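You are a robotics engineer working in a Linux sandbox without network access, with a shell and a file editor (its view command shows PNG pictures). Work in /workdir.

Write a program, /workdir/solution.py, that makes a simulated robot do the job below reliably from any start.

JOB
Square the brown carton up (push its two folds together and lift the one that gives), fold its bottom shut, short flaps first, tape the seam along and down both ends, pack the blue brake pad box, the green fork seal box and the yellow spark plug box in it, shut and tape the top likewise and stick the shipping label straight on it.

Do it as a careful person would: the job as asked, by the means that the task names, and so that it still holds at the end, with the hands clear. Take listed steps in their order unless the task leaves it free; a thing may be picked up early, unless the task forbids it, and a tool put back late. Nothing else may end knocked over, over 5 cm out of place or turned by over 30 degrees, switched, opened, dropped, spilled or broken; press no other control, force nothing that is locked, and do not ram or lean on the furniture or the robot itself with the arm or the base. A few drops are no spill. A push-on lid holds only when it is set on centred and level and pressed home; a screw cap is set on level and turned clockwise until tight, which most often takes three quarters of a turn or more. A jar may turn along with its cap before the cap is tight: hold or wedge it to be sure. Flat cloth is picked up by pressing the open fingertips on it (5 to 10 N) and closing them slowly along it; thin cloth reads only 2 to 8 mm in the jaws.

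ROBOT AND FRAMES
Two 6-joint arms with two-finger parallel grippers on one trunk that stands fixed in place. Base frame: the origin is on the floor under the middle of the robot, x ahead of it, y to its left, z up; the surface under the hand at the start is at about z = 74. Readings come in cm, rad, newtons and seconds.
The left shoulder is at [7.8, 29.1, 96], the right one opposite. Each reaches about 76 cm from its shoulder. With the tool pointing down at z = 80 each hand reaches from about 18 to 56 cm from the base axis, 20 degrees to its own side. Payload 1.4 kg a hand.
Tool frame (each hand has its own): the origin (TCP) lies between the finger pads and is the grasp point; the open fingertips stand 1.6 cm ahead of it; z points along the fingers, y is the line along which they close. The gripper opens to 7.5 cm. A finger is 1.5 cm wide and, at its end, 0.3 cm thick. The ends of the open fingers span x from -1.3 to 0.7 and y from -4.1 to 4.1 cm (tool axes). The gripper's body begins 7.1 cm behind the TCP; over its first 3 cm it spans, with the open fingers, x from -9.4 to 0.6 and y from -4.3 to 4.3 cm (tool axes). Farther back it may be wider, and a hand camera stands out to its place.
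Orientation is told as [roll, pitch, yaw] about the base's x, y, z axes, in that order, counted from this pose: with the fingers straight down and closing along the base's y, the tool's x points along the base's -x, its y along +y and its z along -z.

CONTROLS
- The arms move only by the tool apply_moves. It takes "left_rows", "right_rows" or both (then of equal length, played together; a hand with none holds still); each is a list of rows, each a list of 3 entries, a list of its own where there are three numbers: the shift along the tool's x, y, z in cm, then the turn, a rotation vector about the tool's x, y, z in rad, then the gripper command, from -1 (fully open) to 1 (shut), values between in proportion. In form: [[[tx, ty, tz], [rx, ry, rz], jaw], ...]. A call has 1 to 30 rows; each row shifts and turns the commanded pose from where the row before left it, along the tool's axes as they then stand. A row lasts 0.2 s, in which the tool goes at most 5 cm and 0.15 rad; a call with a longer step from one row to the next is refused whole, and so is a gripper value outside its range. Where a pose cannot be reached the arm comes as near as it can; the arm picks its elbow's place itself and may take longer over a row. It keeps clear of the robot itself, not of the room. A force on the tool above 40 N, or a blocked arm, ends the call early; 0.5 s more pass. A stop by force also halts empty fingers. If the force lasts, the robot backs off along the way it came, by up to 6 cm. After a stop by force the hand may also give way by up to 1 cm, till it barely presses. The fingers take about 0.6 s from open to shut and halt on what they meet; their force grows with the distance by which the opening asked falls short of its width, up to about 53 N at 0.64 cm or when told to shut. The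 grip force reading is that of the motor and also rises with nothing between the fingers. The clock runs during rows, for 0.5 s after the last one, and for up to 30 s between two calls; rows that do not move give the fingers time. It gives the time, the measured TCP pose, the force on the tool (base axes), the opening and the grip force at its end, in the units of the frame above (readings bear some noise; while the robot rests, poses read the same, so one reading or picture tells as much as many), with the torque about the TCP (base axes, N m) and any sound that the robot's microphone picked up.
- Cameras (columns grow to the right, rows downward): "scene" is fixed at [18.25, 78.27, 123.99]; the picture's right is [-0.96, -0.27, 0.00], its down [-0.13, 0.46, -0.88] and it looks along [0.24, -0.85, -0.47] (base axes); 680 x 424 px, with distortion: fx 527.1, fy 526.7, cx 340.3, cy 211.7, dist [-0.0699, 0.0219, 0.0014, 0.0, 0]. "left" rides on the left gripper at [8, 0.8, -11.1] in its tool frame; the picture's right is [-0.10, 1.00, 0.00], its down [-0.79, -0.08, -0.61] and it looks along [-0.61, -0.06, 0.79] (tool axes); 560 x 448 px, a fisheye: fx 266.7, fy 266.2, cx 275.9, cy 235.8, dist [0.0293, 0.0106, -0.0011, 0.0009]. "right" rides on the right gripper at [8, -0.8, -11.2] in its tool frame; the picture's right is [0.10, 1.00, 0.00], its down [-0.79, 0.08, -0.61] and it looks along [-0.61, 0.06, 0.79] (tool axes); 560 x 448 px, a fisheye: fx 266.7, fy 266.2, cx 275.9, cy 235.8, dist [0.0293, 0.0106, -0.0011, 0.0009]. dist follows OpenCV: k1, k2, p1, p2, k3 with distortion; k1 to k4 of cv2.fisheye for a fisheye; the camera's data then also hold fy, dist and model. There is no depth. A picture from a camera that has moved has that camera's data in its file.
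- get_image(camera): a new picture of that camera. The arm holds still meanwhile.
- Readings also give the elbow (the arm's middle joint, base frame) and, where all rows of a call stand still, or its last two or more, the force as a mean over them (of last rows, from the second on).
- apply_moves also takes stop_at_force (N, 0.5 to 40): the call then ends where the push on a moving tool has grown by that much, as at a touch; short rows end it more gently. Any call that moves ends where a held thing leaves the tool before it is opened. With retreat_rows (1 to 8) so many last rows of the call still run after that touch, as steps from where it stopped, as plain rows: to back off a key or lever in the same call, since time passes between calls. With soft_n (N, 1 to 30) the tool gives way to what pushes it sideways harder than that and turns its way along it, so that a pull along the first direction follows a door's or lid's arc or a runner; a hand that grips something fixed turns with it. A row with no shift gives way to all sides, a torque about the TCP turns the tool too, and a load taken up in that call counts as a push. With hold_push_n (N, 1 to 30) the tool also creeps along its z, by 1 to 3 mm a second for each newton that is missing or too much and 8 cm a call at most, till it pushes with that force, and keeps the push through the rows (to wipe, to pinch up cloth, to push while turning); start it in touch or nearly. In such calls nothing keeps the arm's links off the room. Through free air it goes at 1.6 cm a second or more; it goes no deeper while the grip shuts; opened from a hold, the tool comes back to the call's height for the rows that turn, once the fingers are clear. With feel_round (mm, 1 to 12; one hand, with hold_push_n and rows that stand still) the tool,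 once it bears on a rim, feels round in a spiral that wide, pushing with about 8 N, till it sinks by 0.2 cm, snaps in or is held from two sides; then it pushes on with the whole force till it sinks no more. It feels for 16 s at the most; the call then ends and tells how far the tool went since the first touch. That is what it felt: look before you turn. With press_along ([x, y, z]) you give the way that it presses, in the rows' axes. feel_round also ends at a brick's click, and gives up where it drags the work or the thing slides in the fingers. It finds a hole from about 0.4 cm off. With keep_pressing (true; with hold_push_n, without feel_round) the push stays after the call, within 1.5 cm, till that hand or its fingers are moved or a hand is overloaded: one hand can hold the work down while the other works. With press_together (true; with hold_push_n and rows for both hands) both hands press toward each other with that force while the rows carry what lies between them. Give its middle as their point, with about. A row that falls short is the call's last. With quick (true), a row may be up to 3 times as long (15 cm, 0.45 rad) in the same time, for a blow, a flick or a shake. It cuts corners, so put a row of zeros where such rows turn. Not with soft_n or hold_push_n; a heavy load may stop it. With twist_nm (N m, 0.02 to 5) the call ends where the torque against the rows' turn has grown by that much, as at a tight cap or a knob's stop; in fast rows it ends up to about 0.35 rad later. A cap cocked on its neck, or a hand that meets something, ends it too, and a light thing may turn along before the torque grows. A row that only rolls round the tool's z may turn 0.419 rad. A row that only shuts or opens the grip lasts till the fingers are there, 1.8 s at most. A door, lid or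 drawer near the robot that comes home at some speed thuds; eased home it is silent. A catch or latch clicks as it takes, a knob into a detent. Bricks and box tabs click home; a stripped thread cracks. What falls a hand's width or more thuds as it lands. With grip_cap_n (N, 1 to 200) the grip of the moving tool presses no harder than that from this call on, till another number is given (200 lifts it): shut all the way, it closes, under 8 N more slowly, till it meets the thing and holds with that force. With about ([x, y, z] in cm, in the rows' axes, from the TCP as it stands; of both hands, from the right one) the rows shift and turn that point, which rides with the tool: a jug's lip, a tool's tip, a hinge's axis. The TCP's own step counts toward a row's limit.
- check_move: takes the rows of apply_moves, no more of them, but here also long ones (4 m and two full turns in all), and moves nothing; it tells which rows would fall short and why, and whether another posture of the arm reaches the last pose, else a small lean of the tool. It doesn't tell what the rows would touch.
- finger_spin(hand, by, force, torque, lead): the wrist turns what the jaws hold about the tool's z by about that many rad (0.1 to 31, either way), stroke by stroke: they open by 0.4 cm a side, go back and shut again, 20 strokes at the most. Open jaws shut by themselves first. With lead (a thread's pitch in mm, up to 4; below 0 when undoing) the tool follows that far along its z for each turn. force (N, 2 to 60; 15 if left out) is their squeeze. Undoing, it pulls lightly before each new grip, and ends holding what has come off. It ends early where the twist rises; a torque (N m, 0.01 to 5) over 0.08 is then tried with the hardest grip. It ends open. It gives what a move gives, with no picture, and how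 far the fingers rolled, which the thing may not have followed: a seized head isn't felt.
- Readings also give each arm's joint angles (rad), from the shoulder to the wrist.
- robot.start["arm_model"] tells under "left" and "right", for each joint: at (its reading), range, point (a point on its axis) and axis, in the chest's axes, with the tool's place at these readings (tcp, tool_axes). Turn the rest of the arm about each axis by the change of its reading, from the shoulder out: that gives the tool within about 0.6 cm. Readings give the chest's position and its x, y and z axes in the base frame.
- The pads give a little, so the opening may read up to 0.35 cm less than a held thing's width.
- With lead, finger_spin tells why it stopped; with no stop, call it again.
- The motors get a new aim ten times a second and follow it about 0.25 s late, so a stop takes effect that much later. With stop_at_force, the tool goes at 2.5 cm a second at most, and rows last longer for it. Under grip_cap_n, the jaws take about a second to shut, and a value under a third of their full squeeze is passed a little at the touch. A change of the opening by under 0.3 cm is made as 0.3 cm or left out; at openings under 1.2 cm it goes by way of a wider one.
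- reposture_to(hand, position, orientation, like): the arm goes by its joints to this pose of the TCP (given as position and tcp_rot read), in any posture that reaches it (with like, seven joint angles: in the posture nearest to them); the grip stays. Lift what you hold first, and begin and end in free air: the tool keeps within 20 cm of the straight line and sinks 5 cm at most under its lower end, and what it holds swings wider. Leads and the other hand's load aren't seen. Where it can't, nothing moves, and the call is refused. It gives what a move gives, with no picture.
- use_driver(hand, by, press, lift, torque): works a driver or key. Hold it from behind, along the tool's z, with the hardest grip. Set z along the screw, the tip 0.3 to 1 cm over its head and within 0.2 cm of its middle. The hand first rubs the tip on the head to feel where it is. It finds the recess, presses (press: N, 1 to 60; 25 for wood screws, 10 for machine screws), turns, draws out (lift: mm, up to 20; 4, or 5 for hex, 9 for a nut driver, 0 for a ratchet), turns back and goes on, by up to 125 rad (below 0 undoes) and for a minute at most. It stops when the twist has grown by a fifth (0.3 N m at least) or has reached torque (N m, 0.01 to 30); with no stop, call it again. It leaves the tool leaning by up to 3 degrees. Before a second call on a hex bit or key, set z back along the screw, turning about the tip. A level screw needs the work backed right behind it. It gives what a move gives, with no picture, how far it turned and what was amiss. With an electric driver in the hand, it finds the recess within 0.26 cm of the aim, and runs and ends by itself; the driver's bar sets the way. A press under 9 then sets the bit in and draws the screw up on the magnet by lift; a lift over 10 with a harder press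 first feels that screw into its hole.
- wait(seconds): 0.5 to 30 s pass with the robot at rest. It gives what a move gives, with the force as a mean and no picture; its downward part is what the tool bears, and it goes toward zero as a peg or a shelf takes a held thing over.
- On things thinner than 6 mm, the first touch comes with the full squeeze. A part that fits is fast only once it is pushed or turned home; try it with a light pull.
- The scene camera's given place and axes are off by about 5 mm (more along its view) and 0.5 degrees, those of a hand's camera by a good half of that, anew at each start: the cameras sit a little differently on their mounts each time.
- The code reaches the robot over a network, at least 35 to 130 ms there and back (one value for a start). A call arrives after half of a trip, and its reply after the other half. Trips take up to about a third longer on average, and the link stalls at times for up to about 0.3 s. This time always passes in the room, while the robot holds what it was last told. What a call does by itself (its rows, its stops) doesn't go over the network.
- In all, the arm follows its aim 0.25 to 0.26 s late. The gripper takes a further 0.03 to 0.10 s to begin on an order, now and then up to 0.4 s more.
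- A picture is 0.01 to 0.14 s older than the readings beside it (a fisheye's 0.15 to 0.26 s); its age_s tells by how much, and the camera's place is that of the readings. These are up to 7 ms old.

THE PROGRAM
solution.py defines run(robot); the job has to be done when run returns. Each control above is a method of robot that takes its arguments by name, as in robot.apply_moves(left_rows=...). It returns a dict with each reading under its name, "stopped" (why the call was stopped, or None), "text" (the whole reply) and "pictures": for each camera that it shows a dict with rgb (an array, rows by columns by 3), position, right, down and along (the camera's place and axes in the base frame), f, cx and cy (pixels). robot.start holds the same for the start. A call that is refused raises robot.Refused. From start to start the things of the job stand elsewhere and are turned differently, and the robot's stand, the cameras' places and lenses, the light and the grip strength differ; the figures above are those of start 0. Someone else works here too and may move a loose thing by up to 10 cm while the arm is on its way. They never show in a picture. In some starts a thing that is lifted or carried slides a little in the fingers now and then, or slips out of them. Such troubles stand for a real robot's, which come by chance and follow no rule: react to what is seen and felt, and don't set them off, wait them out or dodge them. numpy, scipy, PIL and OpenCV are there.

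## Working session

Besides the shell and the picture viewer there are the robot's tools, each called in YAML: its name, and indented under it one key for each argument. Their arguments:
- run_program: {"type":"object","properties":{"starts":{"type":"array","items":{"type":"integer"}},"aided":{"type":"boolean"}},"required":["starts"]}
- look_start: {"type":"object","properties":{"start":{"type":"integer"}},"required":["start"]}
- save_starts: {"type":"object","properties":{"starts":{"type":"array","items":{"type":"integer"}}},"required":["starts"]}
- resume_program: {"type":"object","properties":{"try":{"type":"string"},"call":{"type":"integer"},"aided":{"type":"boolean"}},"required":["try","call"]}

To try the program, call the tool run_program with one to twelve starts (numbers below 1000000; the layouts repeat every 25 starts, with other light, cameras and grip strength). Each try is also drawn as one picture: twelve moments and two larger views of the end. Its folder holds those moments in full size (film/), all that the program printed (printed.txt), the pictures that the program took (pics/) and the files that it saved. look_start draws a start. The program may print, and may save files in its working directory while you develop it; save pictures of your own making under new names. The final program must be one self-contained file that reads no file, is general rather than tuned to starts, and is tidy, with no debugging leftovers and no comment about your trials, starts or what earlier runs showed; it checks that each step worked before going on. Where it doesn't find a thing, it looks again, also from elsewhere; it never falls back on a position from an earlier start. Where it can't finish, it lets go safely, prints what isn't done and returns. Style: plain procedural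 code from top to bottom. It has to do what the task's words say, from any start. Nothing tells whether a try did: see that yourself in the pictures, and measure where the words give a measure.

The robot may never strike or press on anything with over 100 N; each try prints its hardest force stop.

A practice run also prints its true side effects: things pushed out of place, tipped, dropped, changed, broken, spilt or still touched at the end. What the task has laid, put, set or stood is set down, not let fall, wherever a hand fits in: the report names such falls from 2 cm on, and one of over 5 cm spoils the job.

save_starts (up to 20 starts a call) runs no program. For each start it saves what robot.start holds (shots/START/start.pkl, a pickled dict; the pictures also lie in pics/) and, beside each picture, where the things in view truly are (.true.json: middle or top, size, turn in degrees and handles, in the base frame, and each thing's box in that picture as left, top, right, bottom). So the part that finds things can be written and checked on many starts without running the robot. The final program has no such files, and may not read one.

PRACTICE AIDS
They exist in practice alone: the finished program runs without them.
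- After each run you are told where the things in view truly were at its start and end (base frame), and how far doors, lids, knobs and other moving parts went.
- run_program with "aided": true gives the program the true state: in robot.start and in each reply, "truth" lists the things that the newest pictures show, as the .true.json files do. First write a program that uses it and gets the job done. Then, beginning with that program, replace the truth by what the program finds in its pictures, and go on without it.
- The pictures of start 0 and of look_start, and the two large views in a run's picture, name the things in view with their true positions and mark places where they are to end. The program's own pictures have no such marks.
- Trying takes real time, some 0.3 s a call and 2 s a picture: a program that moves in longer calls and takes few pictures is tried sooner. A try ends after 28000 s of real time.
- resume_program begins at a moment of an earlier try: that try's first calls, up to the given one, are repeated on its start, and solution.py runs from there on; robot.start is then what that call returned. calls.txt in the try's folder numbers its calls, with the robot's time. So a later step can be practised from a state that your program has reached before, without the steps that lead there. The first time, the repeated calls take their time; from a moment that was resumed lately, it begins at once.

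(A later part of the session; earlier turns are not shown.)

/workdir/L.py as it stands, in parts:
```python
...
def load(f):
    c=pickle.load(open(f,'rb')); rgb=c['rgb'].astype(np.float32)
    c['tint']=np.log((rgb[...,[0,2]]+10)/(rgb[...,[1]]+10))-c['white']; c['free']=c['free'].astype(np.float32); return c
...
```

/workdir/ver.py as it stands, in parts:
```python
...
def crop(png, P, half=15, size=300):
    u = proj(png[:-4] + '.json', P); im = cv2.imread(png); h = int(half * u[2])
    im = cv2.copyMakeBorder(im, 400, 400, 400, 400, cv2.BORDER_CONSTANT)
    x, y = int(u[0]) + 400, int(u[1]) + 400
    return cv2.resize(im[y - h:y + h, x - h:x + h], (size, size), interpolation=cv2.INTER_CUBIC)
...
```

View /tmp/ver_0.png

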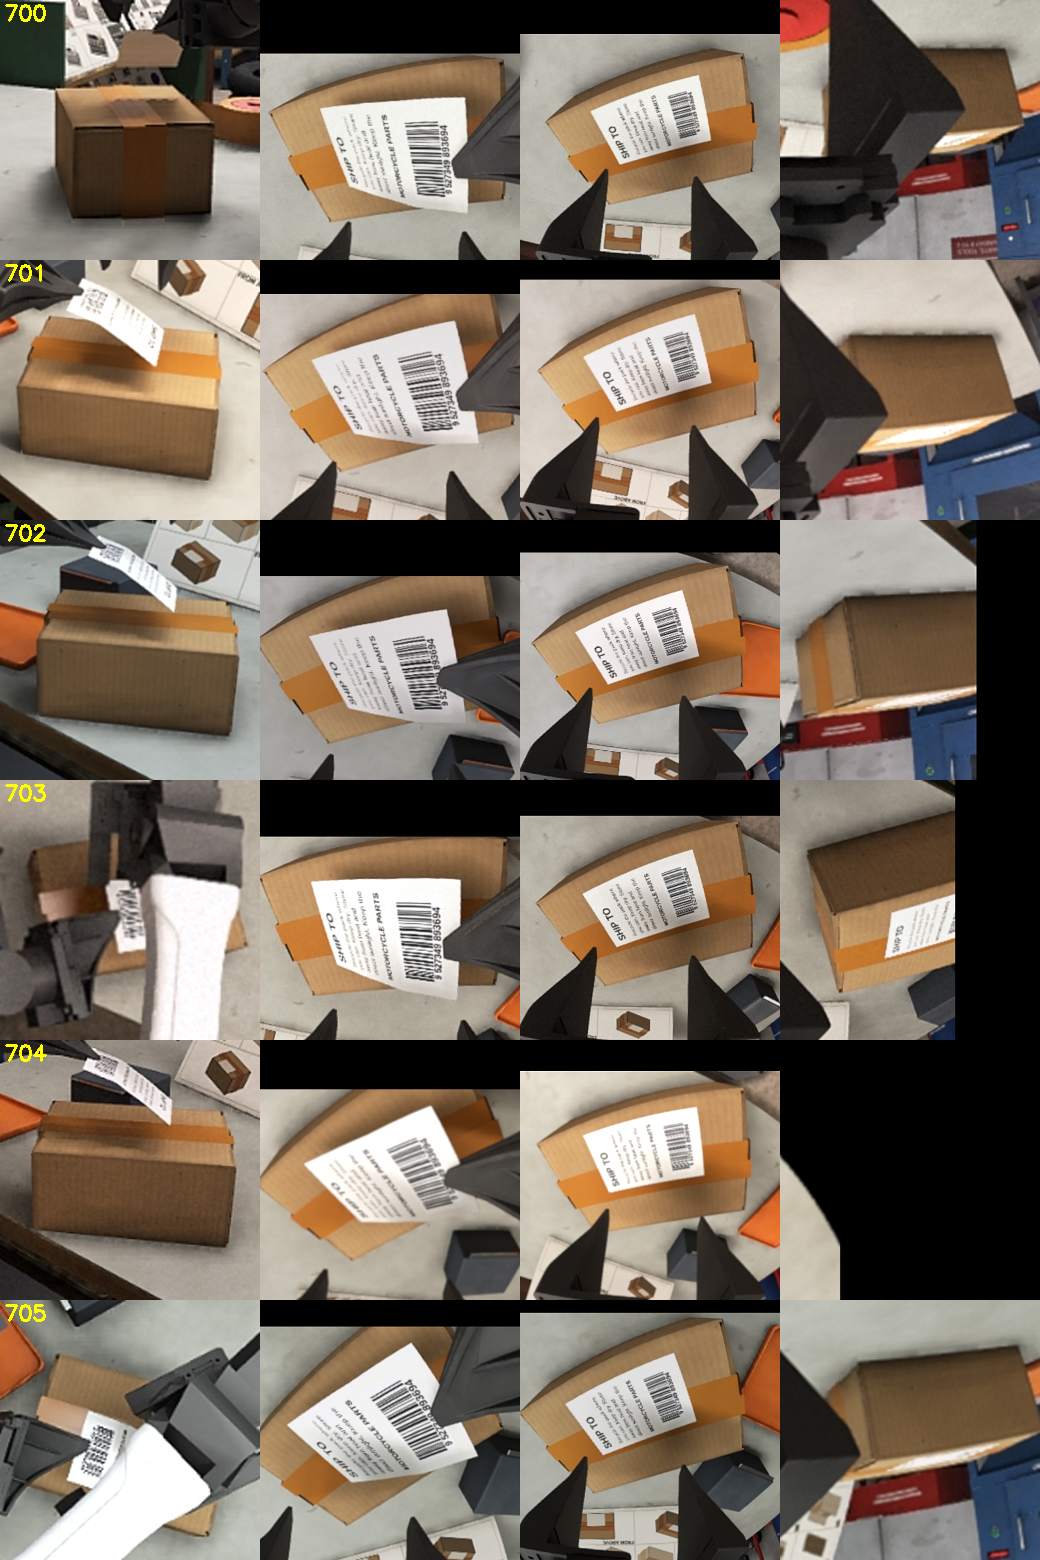

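View /tmp/ver_1.png

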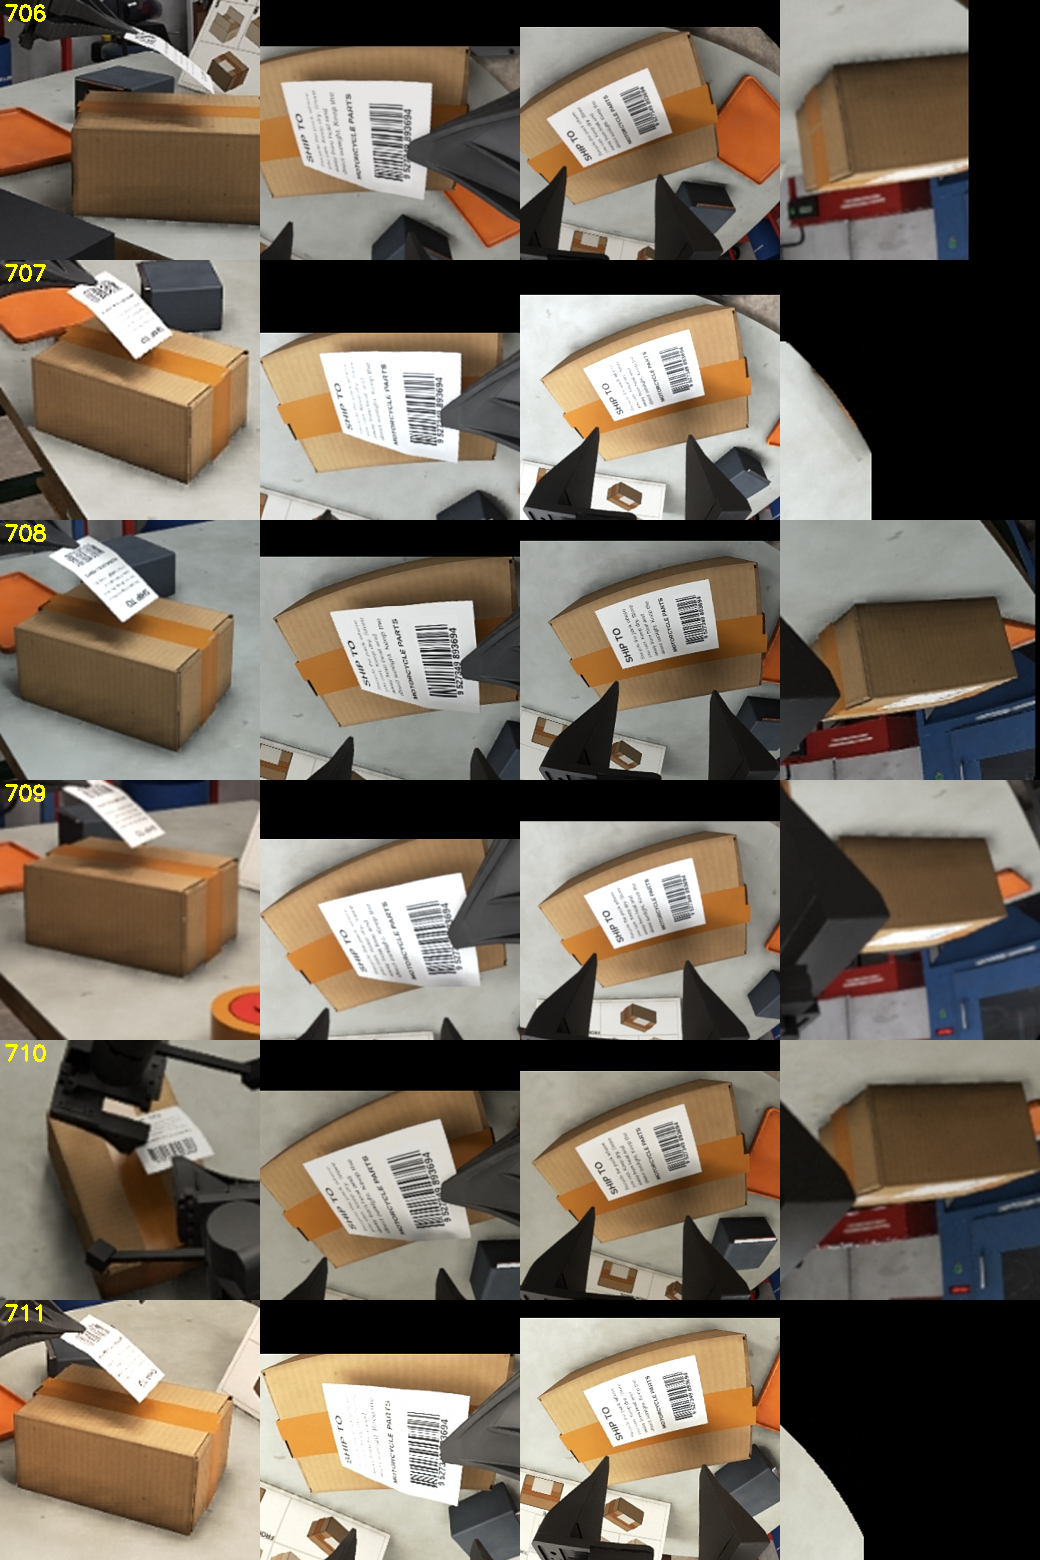

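```bash
cd /workdir; cat src/i_label.py; cat src/h_pack.py
```

```text
# ---------------------------------------------------------------- the label

PINCH = LABEL[0] / 2 - 1.4      # from the label's middle to the fingertips that hold it
SHEET = [(np.zeros(3), np.eye(3), vec(*LABEL, 0.02) / 2)]


def seek_label():
    """Look for the label till two sightings agree: where it was last seen, or else beyond the tray."""
    last = S.spot.get("label")
    for how in ((12, 20, 0), (14, 22, 30), (16, 24, -30), (12, 26, 0), (16, 24, 50), (10, 18, 15)):
        (x, y), reach = (S.room["tray"][0][0][:2] + (17, -6), 13) if last is None else (last[:2], 9)
        cam = watch("left", corners(block((x - 9, x + 9), (y - reach, y + reach), (LABEL_HIGH, LABEL_HIGH))), *how)
        found, before = find_label([cam], around(x, y, 13 + reach)), last
        if found is not None and before is not None and norm(found[:2] - before[:2]) < 3 and abs(found[2] - before[2]) < 10:
            S.spot["label"], S.room["feeder"] = found, carried(upright(*found, 0), [block((-3.5, 8.6), (-6, 6), (TABLE, LABEL_HIGH))])
            S.room["label"] = carried(upright(*found, LABEL_HIGH), [block((-5.8, 0), (-3.9, 3.9), (-0.3, 0.1))])
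            return
        last = found
    raise Trouble("the label was not found on its feeder")


def pinching(label, by, droop, yaw):
    """The left hand's pose on a label's end: shifted, leaning down along the label, and turned from its length."""
    return at(within(label, *(by - PINCH * EX)), label[1] @ rot(EY, droop) @ tool(yaw, 90, -90), TIP)


def take_label():
    """Pinch the label's overhanging end with the left hand and peel it up off its feeder."""
    travel("right", PARK["right"])
    seek_label()
    label, blocks = upright(*S.spot["label"], LABEL_HIGH), surroundings("label")
    pose_at = lambda x, back, up=0: pinching(label, vec(-back * cos(x[1]), -back * sin(x[1]), up), *x)
    peel = ((1, 1), (2.5, 3), (4, 6), (4, 10), (4, 15))
    x = decide("take the label", lambda x: (ease("left", pose_at(x, *a), blocks, 3.0, touching=True) for a in ((0, 0), (3.5, 0), *peel[2:])), (14, 0), (4, 14))
    approach("left", pose_at(x, 3.5), 3.0)
    move(v=0.7, left=pose_at(x, 0))
    settle("left")
    if not shut("left", 200, -0.5, 0.3):
        raise Trouble("the fingers do not close on the label")
    S.grip = x[1]
    del S.room["label"]
    carry("left", "label", vec(0, 0, 1.6) + np.array([(a, -b * 0.6, b) for a in (-4, 0, 4) for b in (3, 6, 8.5)]))
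    play(dict(left=[goal for a, b in itertools.pairwise(((0, 0), *peel)) for goal in line(pose_at(x, *a), pose_at(x, *b), 5)])); lab('peeled')


def label_place():
    """The label's axes where it is to be: on the top, on the near side of the seam, with x toward the right end."""
    return world((vec(-2.8, 0, TOP), rot(EZ, -90)))


def laying(high, back, askew=(0, 0, 0)):
    """The left hand's pose while it lays the label, which it holds this far ahead, to the left and turned."""
    return pinching(label_place(), vec(-back - askew[0], -askew[1], high), 20, S.grip - askew[2])


def sight_label():
    """See with the right hand's camera how the label hangs from the left hand."""
    tip, axes = within(label_place(), -PINCH, 0, 9), label_place()[1]

    def sheet(x):
        R = axes @ rot(EZ, x[2]) @ rot(EY, x[3])
        return carried((tip + axes @ (x[0], x[1], x[4]) + R @ (PINCH, 0, 0), R), SHEET)

    prior = vec(0, 0, 0, 30, 0)
    cam = watch("right", corners(*sheet(prior)), 4, 16)
    tip = where("left")
    x, shares = fit(lambda x: (sheet(x), [cam]), prior, prior, (0.6, 0.6, 6, 8, 0.3), [whiteness(cam)], (30, 20, 12, 7, 4, 3), 0.5)
    log("hanging", x, shares)
    if shares[0] < 0.3:
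        carry("left", None)
        raise Trouble("the label is not in the fingers")
    return x[:3]


def stick_label():
    """Lay the label on the top, hold it down with the right hand while the left lets go, and press it on all along."""
    if not S.thing["left"]:
        to_work()
        take_label()
    approach("left", laying(9, 0))
    askew = sight_label()
    confirm(2.5, 0.8)
    blocks, beside = surroundings(), figure("left", laying(0.5, 0, askew), 1.2)
    pose_for = lambda x, along, high=0.0: fingertips(within(label_place(), along, 0, high), EZ, leaning(x), 3.0)
    judge = lambda x: (ease("right", pose_for(x, *a), blocks, 3.0, beside, True) for a in ((4.5, 0), (1, 0), (1, 3)))
    x = decide("press the label on", judge, (0, 0, heading(label_place()[1][:, 0])), (10, 10, 15))
    pose_at = functools.partial(pose_for, x)
    make_room("left", laying(0.5, 0, askew))
    move(v=1, left=laying(7, -3, askew))
    settle("left")
    play(dict(left=[laying(high, math.sqrt(9.9**2 - high**2) - 10, askew) for high in np.linspace(7, 0.5, 16)[1:]])); lab('laid')
    carry("left", None)
    approach("right", pose_at(4, 3), 3.0)
    for along in (4, 1, -1, -3, -4.8, 2.5, 4.8):
        move(v=1, right=pose_at(along, 1.5))
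        move(n=9, right=pose_at(along), push=dict(right=bearable("right", pose_at(along), -8 * EZ)), lenient=2); lab('dab')
        if along == 1:
            stay("right", n=5, push=dict(right=bearable("right", pose_at(along), -14 * EZ)), lenient=2)
            stay("left", gap=dict(left=1.2))
            move(v=0.3, left=laying(0.7, 5, askew)); lab('off')
            lift_left()
        move(v=0.7, n=3, right=pose_at(along, 1.5), push=dict(right=np.zeros(3)))
    move(v=2, right=pose_at(along, 6))


def check_label():
    middle, axes = label_place()
    cam = watch("right", corners(*carried(label_place(), SHEET)), 8, 18)
    x, share = refine([cam], [whiteness(cam)], SHEET, vec(*middle[:2], heading(axes[:, 0])), middle[2], (25, 15, 8, 5, 3, 3), 0.5)
    log("stuck", x - vec(*middle[:2], heading(axes[:, 0])), share)
    if share < 0.5 or abs(wrap(x[2] - heading(axes[:, 0]))) > 6:
        raise Trouble("the label is not seen to lie straight on the top")


# ---------------------------------------------------------------- packing

# The hand just fits the carton, so each box is gripped off its middle and has its own place on the floor.
# Grip: the tool's pitch, and how far the box's middle is ahead of the fingertips.
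# Place: of the fingertips across and along the carton and over its floor, and the hand's lean.
GRIPS = {"blue": (3, 3.5), "green": (-12, -2.7), "yellow": (-5, 1.5)}
PLACES = {"blue": (3.0, -1.2, 2.2, 13), "green": (2.8, 1.9, 2.7, 14), "yellow": (-2.1, 0.2, 2.4, 3)}
FLOOR = TABLE + 0.8


def seek_tray(x, y):
    for how in ((14, 32, 20), (10, 34, 50), (18, 30, -10)):
        tray = find_tray([watch("left", corners(block((x - 16, x + 16), (y - 14, y + 14), (TABLE, TABLE + 4))), *how)], around(x, y, 30))
        if tray is not None:
            S.room["tray"], S.room["boxes"] = [tray], [(tray[0] + EZ, tray[1], tray[2] + (-1.5, -1.5, 1))]
            return
    raise Trouble("the tray was not found")


def footing(x):
    """The axes of a box at x, y and heading, on the tray or on the bench."""
    return upright(*x, TRAY_FLOOR if clearance(vec(*x[:2], TRAY_FLOOR)[None], S.room["tray"])[0] < 0 else TABLE)


def note_box(name, x, size):
    S.spot[name], S.size[name], S.room[name] = x, size, [(*shifted(footing(x), size[2] / 2 * EZ), size / 2)]


def seek_box(name):
    """Look for a box where it should lie, then farther afield. Its neighbours are noted too."""
    x, y = S.spot.get(name, S.room["tray"][0][0])[:2]
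    near, unseen = "left" if y > -8 else "right", list(BOXES)[list(BOXES).index(name):]
    for hand, reach, turned in ((near, 10, 0), (near, 14, 35), (other(near), 16, 0), (near, 22, -30), (near, 22, 10)):
        travel(other(hand), PARK[other(hand)])
        cam = watch(hand, corners(block((x - reach, x + reach), (y - reach, y + reach), (TABLE, TABLE))), 10, 15 + reach / 2, turned)
        for each, found in [(each, find_box(cam, each, around(x, y, reach + 14))) for each in unseen]:
            if found:
                note_box(each, *found)
                unseen.remove(each)
        if name not in unseen and all(each in S.room for each in unseen):
            return S.room.pop("boxes", None)
    if name in unseen:
        raise Trouble(f"the {name} box was not found")


def holding(x, grip, up=0.0):
    return at(within(footing(x), -grip[1], 0, 1.2 + up), tool(x[2], grip[0]), TIP)


def box_gap(name):
    return min(OPEN, S.size[name][1] + 2.2)


def facing(hand, name, x, grip):
    """How freely a hand grips a box at x, y and heading from its better end, and the heading for that."""
    blocks, ends = surroundings(name, "tray", "boxes"), (vec(*x), x + vec(0, 0, 180))
    return max(((min(ease(hand, holding(x, grip, up), blocks, box_gap(name)) for up in (0, 5)), x) for x in ends), key=lambda end: end[0])


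def take_box(hand, name, grip):
    was = facing(hand, name, S.spot[name], grip)[1]
    make_room(hand, holding(was, grip, 5), holding(was, grip))
    approach(hand, holding(was, grip, 5), box_gap(name))
    find = lambda cam: find_box(cam, name, around(*was[:2], 12), footing(was)[0][2])
    x, size = find(look(hand)) or find(watch(hand, corners(*S.room[name]), 14, 13, 20)) or (None, None)
    if x is None or size[1] != S.size[name][1] or norm(x[:2] - was[:2]) > 2 or abs(wrap(x[2] - was[2], 180)) > 15:
        raise Trouble(f"the {name} box has moved")
    x[2] = was[2] + wrap(x[2] - was[2], 180); log('again', x - was)
    note_box(name, x, size)
    travel(hand, holding(x, grip, 5), box_gap(name))
    for up in (size[2] - 0.4, 0):
        move(v=0.8, **{hand: holding(x, grip, up)})
        if miss(hand)[2] > 0.9:
            raise Trouble(f"a finger has come down on the {name} box")
        settle(hand)
    if not shut(hand, 30, size[1] - 0.6, size[1] + 0.4):
        raise Trouble(f"the {name} box is not between the fingers")
    (p, R), S.grip = holding(x, grip), grip
    points = (filled([corners(*S.room.pop(name))], 1.5) - p) @ R
    carry(hand, name, points, (BOXES[name][2], points.mean(0)))
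    move(v=1, **{hand: holding(x, grip, 5)}); th('box', [hand]); log(*[(k, t['centre'], t.get('yaw'), t.get('tilt')) for k, t in truth().items() if name in k])
    settle(hand)


def stopover(hand, name, grip):
    """Where a hand can set a box down so that the right hand can take it for packing, and how freely."""
    size, things = S.size[name], [b for each, blocks in S.room.items() if each not in ("table", "tray", name) for b in blocks]
    edge, (tray, axes, half) = corners(*S.room["table"])[:, 0].min(), S.room["tray"][0]
    blocks = surroundings("tray", name)

    def judge(x):
        points = within(footing(x), 0, 0, 0.5) + np.array([(a, b, 0) for a in (-1, -0.3, 0.3, 1) for b in (-1, 1)]) * size / 2 @ footing(x)[1].T
        out = (np.abs((points - tray) @ axes) - half)[:, :2].max(1)
        yield max(out.min() - 1, -out.max() - 1) / 1.2
        yield (points[:, 0].min() - edge - 4) / 2
        yield (clearance(points, things).min() - 1) / 1.5
        yield min(ease(hand, holding(x, grip, up), blocks, box_gap(name), touching=True) for up in (0.5, 5)) + 0.3
        yield facing("right", name, x, GRIPS[name])[0]

    seeds = [vec(*tray[:2], 0) + offset for offset in ((-2, -7, -20), (-4, -18, -20), (-8, -16, -70))]
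    seeds += [vec(*S.place[0][:2], 0) + offset for offset in ((-2, -26, -20), (-8, -20, -50)) if hand == "right"]
    return max((choose(judge, seed, (5, 5, 25), 300, 0.05) for seed in seeds), key=lambda found: found[1])


def hand_on(hand, name):
    x, worst = stopover(hand, name, S.grip); log('hand on', x, worst)
    if worst < -0.2:
        raise Trouble(f"there is no room to set the {name} box down")
    make_room(hand, holding(x, S.grip, 4))
    approach(hand, holding(x, S.grip, 4))
    move(v=0.5, **{hand: holding(x, S.grip)}, push={hand: -1.5 * EZ}); th('put', [hand])
    if miss(hand)[2] > 1.3:
        S.room["hindrance"] = [(*footing(x), S.size[name] / 2)]
        raise Trouble(f"the {name} box has come down on something")
    carry(hand, None)
    note_box(name, x, S.size[name])
    stay(hand, n=4, push={hand: np.zeros(3)}, gap={hand: box_gap(name)})
    move(v=1.5, **{hand: holding(x, S.grip, 5)})


def stowing(name, high):
    """The right hand's pose with its fingertips this high over the carton's floor, on the way to a box's place."""
    across, along, _, lean = PLACES[name]
    across, lean = (np.interp(high, (5, 10), ends) for ends in ((across, 1.8), (lean, 13)))
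    return world(at(vec(across, along, FLOOR + high - S.place[0][2]), rot(EY, -lean) @ tool(-90, GRIPS[name][0]), TIP))


def is_packed(name):
    """Does the carton's floor show the box's colour?"""
    floor = np.array([world((vec(a, b, -2), np.eye(3)))[0] for a in np.arange(-6.5, 7, 0.5) for b in np.arange(-10, 10.5, 0.5)])
    for back, turned in ((1, 0), (7, -60)):
        cam = watch("right", floor[::40], back, 30, turned)
        log("packed", name, [round(float(sample(paint(cam, n), project(cam, floor)).sum() / 4), 1) for n in BOXES])
        if sample(paint(cam, name), project(cam, floor)).sum() > 16:
            return True
    return False


def stow(name):
    """Lower the box into the carton and let go of it just over the floor."""
    make_room("right", stowing(name, 21))
    approach("right", stowing(name, 21))
    confirm(2.5)
    move(v=1, right=stowing(name, 20))
    settle("right")
    for top, low in ((20, 9), (9, 5), (5, PLACES[name][2])):
        play(dict(right=[stowing(name, high) for high in np.linspace(top, low, 12)[1:]])); th('in%d' % low, ['right'])
        if norm(miss("right")) > 1.5:
            play(dict(right=[stowing(name, high) for high in np.linspace(low, 21, 16)[1:]]))
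            raise Trouble("the hand does not go into the carton")
        settle("right", rounds=1)
    log(*[(k, t['centre'], t.get('yaw'), t.get('tilt')) for k, t in truth().items() if name in k])
    carry("right", None)
    stay("right", n=5, gap=dict(right=opening("right") + 0.7))
    play(dict(right=[stowing(name, high) for high in np.linspace(PLACES[name][2], 21, 20)[1:]])); th('out', ['right'])


def pack(name):
    """Put a box in the carton; where the right hand cannot take it as it lies, it is first set down elsewhere."""
    if not any(S.thing.values()):
        to_work()
        if name in S.spot and norm(S.spot[name][:2] - S.place[0][:2]) < 16 and is_packed(name):
            return
        seek_box(name)
        if facing("right", name, S.spot[name], GRIPS[name])[0] < 0.4:
            ways = {hand: choose(lambda p: [facing(hand, name, S.spot[name], (p[0], 0))[0]], (22,), (10,), 40) for hand in HANDS}
            grips = {hand: ((pitch, 0), free) for hand, ((pitch,), free) in ways.items()}
            hand = max(HANDS[::-1], key=lambda hand: grips[hand][1] if grips[hand][1] < 0 else min(0.75, grips[hand][1], stopover(hand, name, grips[hand][0])[1])); log('ways', hand, grips)
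            take_box(hand, name, grips[hand][0])
    for hand in HANDS:
        if S.thing[hand] and (hand, S.grip) != ("right", GRIPS[name]):
            hand_on(hand, name)
    if not S.thing["right"]:
        take_box("right", name, GRIPS[name])
    stow(name)
    S.spot[name] = vec(*S.place[0][:2], 0)
    if not is_packed(name):
        raise Trouble(f"the {name} box is not in the carton")
```

```bash
cd /workdir; python3 - <<'EOF'
import glob, os, json, numpy as np
d='runs/144_start704'
pics = sorted(glob.glob(d + '/pics/*.png'), key=lambda p: int(os.path.basename(p).split('_')[0]))
out=[]
for p in pics:
    c=json.load(open(p[:-4]+'.json'))
    if 'scene' in p: out.append(os.path.basename(p)[:-10]+'s'); continue
    out.append(os.path.basename(p).split('_')[0]+p.split('_')[-1][0]+('v' if c['along'][2]<-0.6 else ''))
print(' '.join(out))
EOF
head -3 runs/144_start704/calls.txt; for d in runs/144_*; do echo -n "${d: -3}: "; awk '{print $4}' $d/calls.txt | sort | uniq -c | tr '\n' ' '; echo; done
```

```text
000s 000lv 000rv 005s 009l 012l 016l 020lv 024l 028l 032l 036l 039l 043l 048rv 052rv 056r 060r 063r 067rv 071rv 075r 079r 083r 088l 091l 095l 098r 102r 104r 124r 129s 130l 131r 141s 142l 143r 175s 176l 177r 181s 182l 183r 192s 193l 194r 201s 202l 203r 211s 212l 213r 217s 218l 219r 226s 227l 228r 253s 254l 255r 258s 259l 260r 274s 275l 276r 292s 293l 294r 303s 304l 305r 329s 330l 331r 335s 336l 337r 340s 341l 342rv 359s 360l 361r 368s 369l 370rv 391s 392l 393r 397s 398l 399r 405s 406l 407r 429s 430l 431r 435s 436l 437r 440r 443rv 458s 459l 460r 464r 479s 480l 481r 483r 508s 509l 510r 514s 515l 516r 525s 526l 527r 535s 536l 537r 540s 541l 542r 549s 550l 551r 555s 556l 557r 564s 565l 566r 574s 575l 576r 579s 580lv 581rv 590s 591l 592r 596s 597l 598r 607s 608l 609r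 629s 630l 631r 635l 637l 640l 661rv 667s 668l 669r 673lv 677lv 681rv 686rv 694s 695l 696r 700lv 706r 727rv 739s 740l 741rv 757rv 761s 762l 763r 767lv 772r 797rv 807s 808l 809rv 821rv 825s 826l 827r 831l 838r 862rv 881s 882l 883rv 896rv 900s 901l 902r 906s 907l 908r 915s 916l 917r 937s 938l 939r 943s 944l 945r 951s 952l 953rv 966s 967l 968r 974s 975l 976rv 996s 997l 998r 1002s 1003l 1004r 1008s 1009l 1010r 1032s 1033l 1034r 1038s 1039l 1040r 1043r 1048rv 1062s 1063l 1064r 1068r 1082s 1083l 1084r 1086r 1107s 1108l 1109r 1113s 1114l 1115r 1119l 1135r 1136s 1137l 1138r 1175rv 1179r 1184r 1199r
1 3.4 s apply_moves
2 4.3 s reposture_to
3 5.1 s reposture_to
700:     796 apply_moves     246 get_image       6 reposture_to      17 wait 
701:     837 apply_moves     243 get_image       2 reposture_to      16 wait 
702:     810 apply_moves     246 get_image       6 reposture_to      16 wait 
703:     831 apply_moves     243 get_image       4 reposture_to      16 wait 
704:     873 apply_moves     257 get_image       6 reposture_to      16 wait 
705:     834 apply_moves     257 get_image       6 reposture_to      17 wait 
706:     826 apply_moves     252 get_image       8 reposture_to      17 wait 
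707:     860 apply_moves     248 get_image       8 reposture_to      16 wait 
708:     796 apply_moves     250 get_image       8 reposture_to      17 wait 
709:     848 apply_moves     249 get_image       6 reposture_to      16 wait 
710:     828 apply_moves     247 get_image       4 reposture_to      17 wait 
711:     811 apply_moves     242 get_image       4 reposture_to      16 wait 
```

```bash
cd /workdir; cat > ver3.py <<'EOF'
"""For each try: the bottom tape (before the carton is turned), the carton tipped, and the inside after packing."""
import sys, glob, json, os, numpy as np, cv2
from ver import proj, crop
run = sys.argv[1]; dirs = sorted(glob.glob(f'runs/{run}_*')); rows = []
def hue(im, lo, hi, s=90):
    h = cv2.cvtColor(im, cv2.COLOR_BGR2HSV); return ((h[..., 0] >= lo) & (h[..., 0] <= hi) & (h[..., 1] > s) & (h[..., 2] > 30)).mean()
for d in dirs:
    pics = sorted(glob.glob(d + '/pics/*.png'), key=lambda p: int(os.path.basename(p).split('_')[0]))
    js = [json.load(open(p[:-4] + '.json')) for p in pics]
    lone = [i for i in range(1, len(pics)) if 'right' in pics[i] and 'left' not in pics[i - 1]]
    inside = [i for i in lone if js[i]['along'][2] < -0.75 and js[i]['position'][2] > 100 and js[i]['position'][1] > -35 and 0.5 < i / len(pics) < 0.85]
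    a = crop(pics[inside[-1]], np.array([46, -22.5, 78.]), 13, 260)
    # the grip checks while taping look upward; the survey after the bottom's second one shows the taped bottom
    up = [i for i in lone if js[i]['along'][2] > 0 and 0.25 < i / len(pics) < 0.6]
    j = next(i for i in range(up[-1], len(pics)) if 'scene' in pics[i])
    b, c = crop(pics[j + 2], np.array([46, -22.5, 86.]), 16, 260), crop(pics[j + 1], np.array([46, -22.5, 86.]), 16, 260)
    row = np.hstack([b, c, a]); cv2.putText(row, d[-3:], (4, 20), 0, 0.7, (0, 255, 255), 2); rows.append(row)
while len(rows) % 2: rows.append(np.zeros_like(rows[0]))
n = len(rows) // 2
cv2.imwrite('/tmp/ver_2.png', np.hstack([np.vstack(rows[:n]), np.vstack(rows[n:])]))
EOF
python3 ver3.py 144
```

```text
Traceback (most recent call last):
  File "/workdir/ver3.py", line 12, in <module>
    a = crop(pics[inside[-1]], np.array([46, -22.5, 78.]), 13, 260)
                  ~~~~~~^^^^
IndexError: list index out of range
```

View /tmp/ver_2.png

```text
The path /tmp/ver_2.png does not exist. Please provide a valid path.
```

```bash
cd /workdir; python3 - <<'EOF'
import glob, os, json, numpy as np
d='runs/144_start704'
for n in (458+2,464,481,483,510,757,821,896):
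    c=json.load(open(f'{d}/pics/{n}_right.json')); print(n, np.round(c['position']), np.round(c['along'],2))
EOF
sed -i "s/js\[i\]\['along'\]\[2\] < -0.75/js[i]['along'][2] < -0.55/" ver3.py; python3 ver3.py 144
```

```text
460 [ 51. -46. 102.] [0.74 0.61 0.28]
464 [ 51. -46. 102.] [0.74 0.61 0.28]
481 [ 34. -25. 109.] [0.64 0.75 0.19]
483 [ 34. -25. 109.] [0.64 0.75 0.19]
510 [ 23. -30. 107.] [ 0.9   0.29 -0.33]
757 [ 37. -24. 105.] [ 0.53  0.53 -0.66]
821 [ 37. -25. 106.] [ 0.68  0.34 -0.65]
896 [ 37. -25. 105.] [ 0.68  0.34 -0.65]
```

View /tmp/ver_2.png

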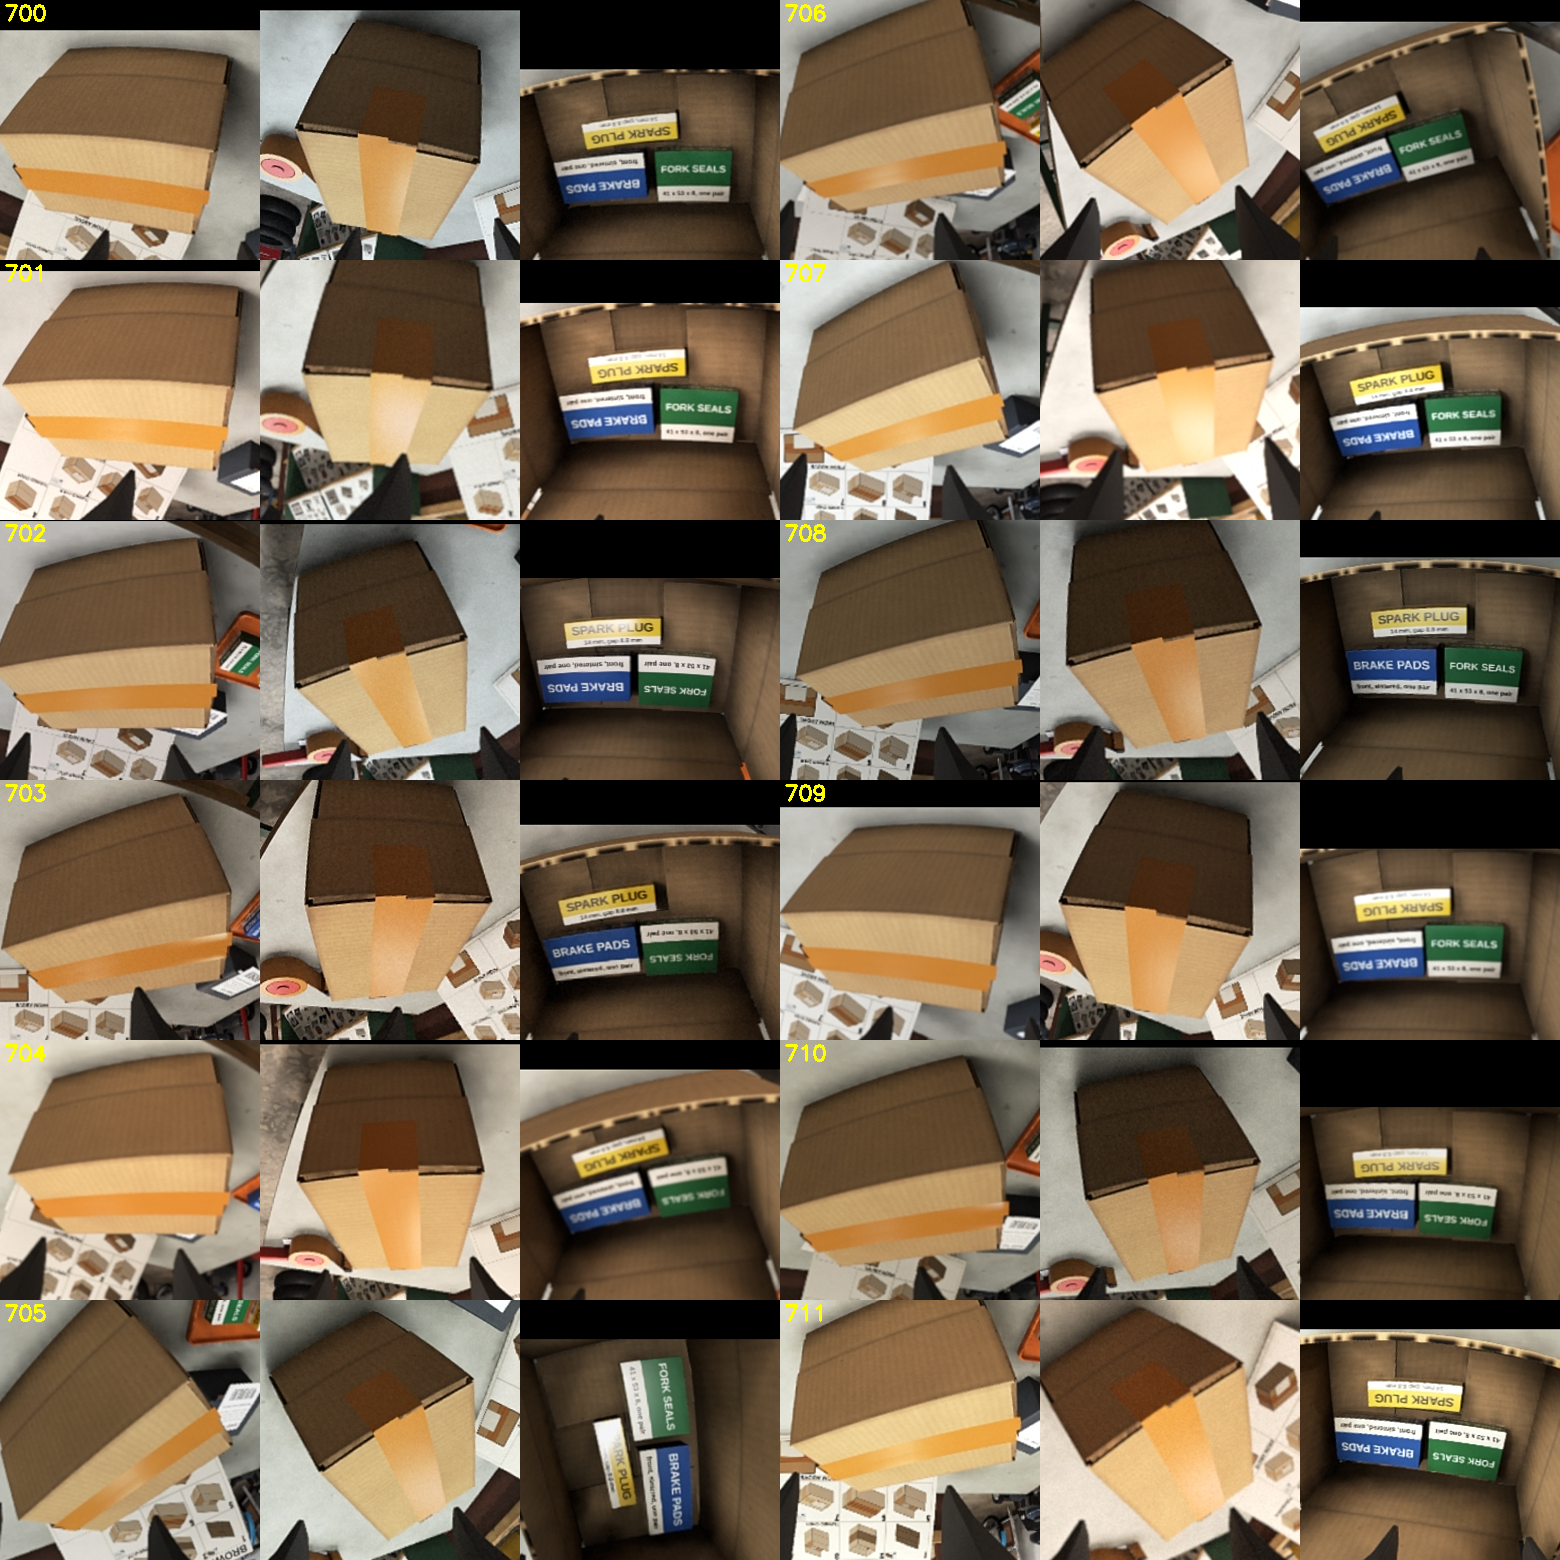

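```bash
cd /workdir; cp solution.py /workdir/final_144.py; cp -r src src_144; python3 - <<'EOF'
import cv2, numpy as np
im=cv2.imread('runs/144_start704/pics/1119_left.png'); print(im.shape)
im2=cv2.imread('runs/144_start700/pics/1028_left.png')
cv2.imwrite('/tmp/leaf.png', np.hstack([cv2.resize(cv2.rotate(i,cv2.ROTATE_180),None,fx=1.5,fy=1.5,interpolation=cv2.INTER_CUBIC) for i in (im,im2)]))
EOF
ls *.png /tmp/*leaf* 2>/dev/null | head
```

```text
(448, 560, 3)
/tmp/leaf.png
```

run_program:
  starts: [712,713,714,715,716,717,718,719,720,721,722,723]
  aided: false

```text
start 712: the program ran to its end; ended at 2059 s after 1126 calls; force stops 0; side effects: none; picture: runs/145_start712/film.png
truly, at the start (base frame, cm): brown carton middle [48.0, -7.0, 74.2], turned -90.0 degrees; blue brake pad box middle [42.0, 28.5, 75.8], turned 0.0 degrees; brown carton inside top [43.5, -7.0, 81.8], turned -90.0 degrees; green fork seal box middle [41.7, 13.6, 75.7], turned -1.0 degrees; yellow spark plug box middle [42.4, 21.0, 75.7], turned 1.0 degrees; shipping label middle [55.1, 20.9, 81.5], turned -91.0 degrees; orange spares tray middle [42.0, 21.0, 74.7], turned -90.0 degrees; brown carton left bottom flap middle [39.5, -3.5, 74.8], turned to 0.0 degrees (shut 90.0, open 0.0); brown carton front bottom flap middle [39.1, -7.0, 74.2], turned to 0.0 degrees (shut 90.0, open 0.0); label feeder middle [57.7, 20.8, 77.7], turned -91.0 degrees; brown carton back bottom flap middle [39.1, -22.0, 75.1], turned to 0.0 degrees (shut 90.0, open 0.0); brown carton left wall middle [48.0, -3.5, 74.8], turned to 2.0 degrees (shut 90.0, open 0.0); brown carton right bottom flap middle [39.5, -25.5, 74.4], turned to -0.0 degrees (shut 90.0, open 0.0); brown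 carton back wall middle [48.0, -22.0, 75.1], turned to 178.0 degrees (shut 90.0, open 0.0); brown carton right wall middle [48.0, -25.5, 74.4], turned to 2.0 degrees (shut 90.0, open 0.0); brown carton left top flap middle [56.5, -3.5, 74.8], turned to 0.0 degrees (shut 90.0, open 0.0)
truly, at the end (base frame, cm): brown carton middle [52.4, -16.8, 79.2], turned -58.0 degrees; shipping label middle [43.6, -22.1, 84.5], turned -147.0 degrees; brown carton back top flap middle [42.9, -23.3, 84.3], turned to 90.3 degrees (shut 90.0, open 0.0); brown carton back wall middle [39.6, -25.3, 79.2], turned to 92.0 degrees (shut 90.0, open 0.0); brown carton right top flap middle [49.8, -27.4, 83.9], turned to 90.0 degrees (shut 90.0, open 0.0); red tape gun middle [49.0, -44.6, 76.9], turned -20.0 degrees; orange spares tray middle [42.0, 21.0, 74.7], turned -90.0 degrees; brown carton right wall middle [51.9, -30.5, 79.2], turned to 88.0 degrees (shut 90.0, open 0.0); brown carton left top flap middle [42.2, -14.7, 83.9], turned to 90.1 degrees (shut 90.0, open 0.0); brown carton back bottom flap middle [42.9, -23.3, 74.2], turned to 90.0 degrees (shut 90.0, open 0.0); brown carton front top flap middle [49.2, -18.8, 84.3], turned to 90.2 degrees (shut 90.0, open 0.0); brown carton left wall middle [40.1, -11.6, 79.2], turned to 88.0 degrees (shut 90.0, open 0.0); label feeder middle [57.7, 20.8, 77.7], turned -91.0 degrees
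truly, parts that move: brown carton left bottom flap turns from 90 (shut) to 0 (open) degrees: 0 at the start, -0.7 to 156.5 on the way, 89.7 at the end; brown carton front bottom flap turns from 90 (shut) to 0 (open) degrees: 0 at the start, -1.9 to 90.5 on the way, 90 at the end; brown carton back bottom flap turns from 90 (shut) to 0 (open) degrees: 0 at the start, -1.5 to 90.5 on the way, 90 at the end; brown carton left wall turns from 90 (shut) to 0 (open) degrees: 2 at the start, 2 to 133 on the way, 88 at the end; brown carton right bottom flap turns from 90 (shut) to 0 (open) degrees: -0 at the start, -0.5 to 156 on the way, 89.7 at the end; brown carton back wall turns from 90 (shut) to 0 (open) degrees: 178 at the start, 47 to 178 on the way, 92 at the end; brown carton right wall turns from 90 (shut) to 0 (open) degrees: 2 at the start, 2 to 133 on the way, 88 at the end; brown carton left top flap turns from 90 (shut) to 0 (open) degrees: 0 at the start, 0 to 149.3 on the way, 90.1 at the end

start 713: the program ran to its end; ended at 2272 s after 1194 calls; force stops 0; side effects: none; picture: runs/145_start713/film.png
truly, at the start (base frame, cm): brown carton middle [48.0, -17.0, 74.2], turned -90.0 degrees; blue brake pad box middle [43.3, 20.0, 75.8], turned -3.0 degrees; brown carton inside top [43.5, -17.0, 81.8], turned -90.0 degrees; green fork seal box middle [42.2, 5.1, 75.7], turned -4.0 degrees; yellow spark plug box middle [43.3, 12.5, 75.7], turned -2.0 degrees; shipping label middle [58.4, 10.0, 81.5], turned -92.0 degrees; brown carton left bottom flap middle [39.5, -13.5, 74.8], turned to 0.0 degrees (shut 90.0, open 0.0); brown carton front bottom flap middle [39.1, -17.0, 74.2], turned to 0.0 degrees (shut 90.0, open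 0.0); brown carton back bottom flap middle [39.1, -32.0, 75.1], turned to 0.0 degrees (shut 90.0, open 0.0); brown carton left wall middle [48.0, -13.5, 74.8], turned to 2.0 degrees (shut 90.0, open 0.0); brown carton right bottom flap middle [39.5, -35.5, 74.4], turned to -0.0 degrees (shut 90.0, open 0.0); brown carton back wall middle [48.0, -32.0, 75.1], turned to 178.0 degrees (shut 90.0, open 0.0); brown carton right wall middle [48.0, -35.5, 74.4], turned to 2.0 degrees (shut 90.0, open 0.0); brown carton left top flap middle [56.5, -13.5, 74.8], turned to 0.0 degrees (shut 90.0, open 0.0); brown carton front top flap middle [56.9, -17.0, 74.2], turned to 0.0 degrees (shut 90.0, open 0.0); brown carton back top flap middle [56.9, -32.0, 75.1], turned to 0.0 degrees (shut 90.0, open 0.0)
truly, at the end (base frame, cm): brown carton middle [53.0, -17.3, 79.2], turned -57.0 degrees; shipping label middle [44.4, -23.0, 84.5], turned -146.0 degrees; brown carton back top flap middle [43.7, -24.1, 84.3], turned to 90.3 degrees (shut 90.0, open 0.0); brown carton back wall middle [40.5, -26.2, 79.2], turned to 92.2 degrees (shut 90.0, open 0.0); brown carton right top flap middle [50.7, -28.0, 83.9], turned to 90.1 degrees (shut 90.0, open 0.0); brown carton right wall middle [52.9, -31.1, 79.2], turned to 87.8 degrees (shut 90.0, open 0.0); brown carton left top flap middle [42.8, -15.6, 83.8], turned to 91.0 degrees (shut 90.0, open 0.0); brown carton back bottom flap middle [43.7, -24.1, 74.2], turned to 90.0 degrees (shut 90.0, open 0.0); brown carton front top flap middle [49.8, -19.4, 84.3], turned to 90.1 degrees (shut 90.0, open 0.0); red tape gun middle [50.5, -60.9, 76.9], turned 18.0 degrees; orange spares tray middle [42.9, 12.5, 74.7], turned -93.0 degrees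; brown carton left wall middle [40.6, -12.5, 79.2], turned to 87.8 degrees (shut 90.0, open 0.0)
truly, parts that move: brown carton left bottom flap turns from 90 (shut) to 0 (open) degrees: 0 at the start, 0 to 157.3 on the way, 89.7 at the end; brown carton front bottom flap turns from 90 (shut) to 0 (open) degrees: 0 at the start, -1.8 to 90.5 on the way, 90 at the end; brown carton back bottom flap turns from 90 (shut) to 0 (open) degrees: 0 at the start, -1.8 to 90.5 on the way, 90 at the end; brown carton left wall turns from 90 (shut) to 0 (open) degrees: 2 at the start, 2 to 135 on the way, 87.8 at the end; brown carton right bottom flap turns from 90 (shut) to 0 (open) degrees: -0 at the start, -0.2 to 156.5 on the way, 89.7 at the end; brown carton back wall turns from 90 (shut) to 0 (open) degrees: 178 at the start, 45 to 178 on the way, 92.2 at the end; brown carton right wall turns from 90 (shut) to 0 (open) degrees: 2 at the start, 2 to 135 on the way, 87.8 at the end; brown carton left top flap turns from 90 (shut) to 0 (open) degrees: 0 at the start, 0 to 150.4 on the way, 91 at the end

start 714: the program ran to its end; ended at 2292 s after 1202 calls; force stops 1, the hardest at 40 N; side effects: none; picture: runs/145_start714/film.png
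truly, at the start (base frame, cm): brown carton middle [52.3, -20.9, 74.2], turned -93.0 degrees; blue brake pad box middle [51.0, 21.0, 75.8], turned -7.0 degrees; brown carton inside top [47.9, -20.7, 81.8], turned -93.0 degrees; green fork seal box middle [48.8, 6.3, 75.7], turned -8.0 degrees; yellow spark plug box middle [50.4, 13.5, 75.7], turned -6.0 degrees; shipping label middle [65.0, 8.0, 81.5], turned -86.0 degrees; brown carton left bottom flap middle [44.0, -16.9, 74.8], turned to 0.0 degrees (shut 90.0, open 0.0); brown carton front bottom flap middle [43.4, -20.4, 74.2], turned to 0.0 degrees (shut 90.0, open 0.0); brown carton left wall middle [52.5, -17.4, 74.8], turned to 2.0 degrees (shut 90.0, open 0.0); brown carton back bottom flap middle [42.6, -35.4, 75.1], turned to 0.0 degrees (shut 90.0, open 0.0); brown carton back wall middle [51.5, -35.9, 75.1], turned to 178.0 degrees (shut 90.0, open 0.0); brown carton left top flap middle [61.0, -17.8, 74.8], turned to 0.0 degrees (shut 90.0, open 0.0); brown carton front top flap middle [61.2, -21.4, 74.2], turned to 0.0 degrees (shut 90.0, open 0.0); brown carton back top flap middle [60.4, -36.3, 75.1], turned to 0.0 degrees (shut 90.0, open 0.0); orange spares tray middle [50.0, 13.6, 74.7], turned -97.0 degrees
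truly, at the end (base frame, cm): brown carton middle [53.0, -17.6, 79.2], turned -58.0 degrees; shipping label middle [44.4, -23.1, 84.5], turned -147.0 degrees; red tape gun middle [61.5, -79.5, 76.9], turned 32.0 degrees; brown carton right wall middle [52.6, -31.5, 79.2], turned to 87.4 degrees (shut 90.0, open 0.0); orange spares tray middle [50.0, 13.6, 74.7], turned -97.0 degrees; brown carton right top flap middle [50.5, -28.3, 83.9], turned to 90.0 degrees (shut 90.0, open 0.0)
truly, parts that move: brown carton left bottom flap turns from 90 (shut) to 0 (open) degrees: 0 at the start, 0 to 156 on the way, 89.7 at the end; brown carton front bottom flap turns from 90 (shut) to 0 (open) degrees: 0 at the start, -1.5 to 90.4 on the way, 90 at the end; brown carton left wall turns from 90 (shut) to 0 (open) degrees: 2 at the start, 2 to 131.8 on the way, 87.4 at the end; brown carton back bottom flap turns from 90 (shut) to 0 (open) degrees: 0 at the start, -1.5 to 90.4 on the way, 90 at the end; brown carton back wall turns from 90 (shut) to 0 (open) degrees: 178 at the start, 48.2 to 178 on the way, 92.6 at the end; brown carton left top flap turns from 90 (shut) to 0 (open) degrees: 0 at the start, 0 to 148.4 on the way, 90 at the end; brown carton front top flap turns from 90 (shut) to 0 (open) degrees: 0 at the start, 0 to 90.3 on the way, 90.2 at the end; brown carton back top flap turns from 90 (shut) to 0 (open) degrees: 0 at the start, -0.9 to 90.3 on the way, 90.3 at the end
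Stopped, as a move was stopped in row 4 (right hand): the arm was blocked (hand on something outside); the commanded pose is now the measured one. Not done: put the tape gun back and draw the hands clear

start 715: the program ran to its end; ended at 2096 s after 1124 calls; force stops 0; side effects: none; picture: runs/145_start715/film.png
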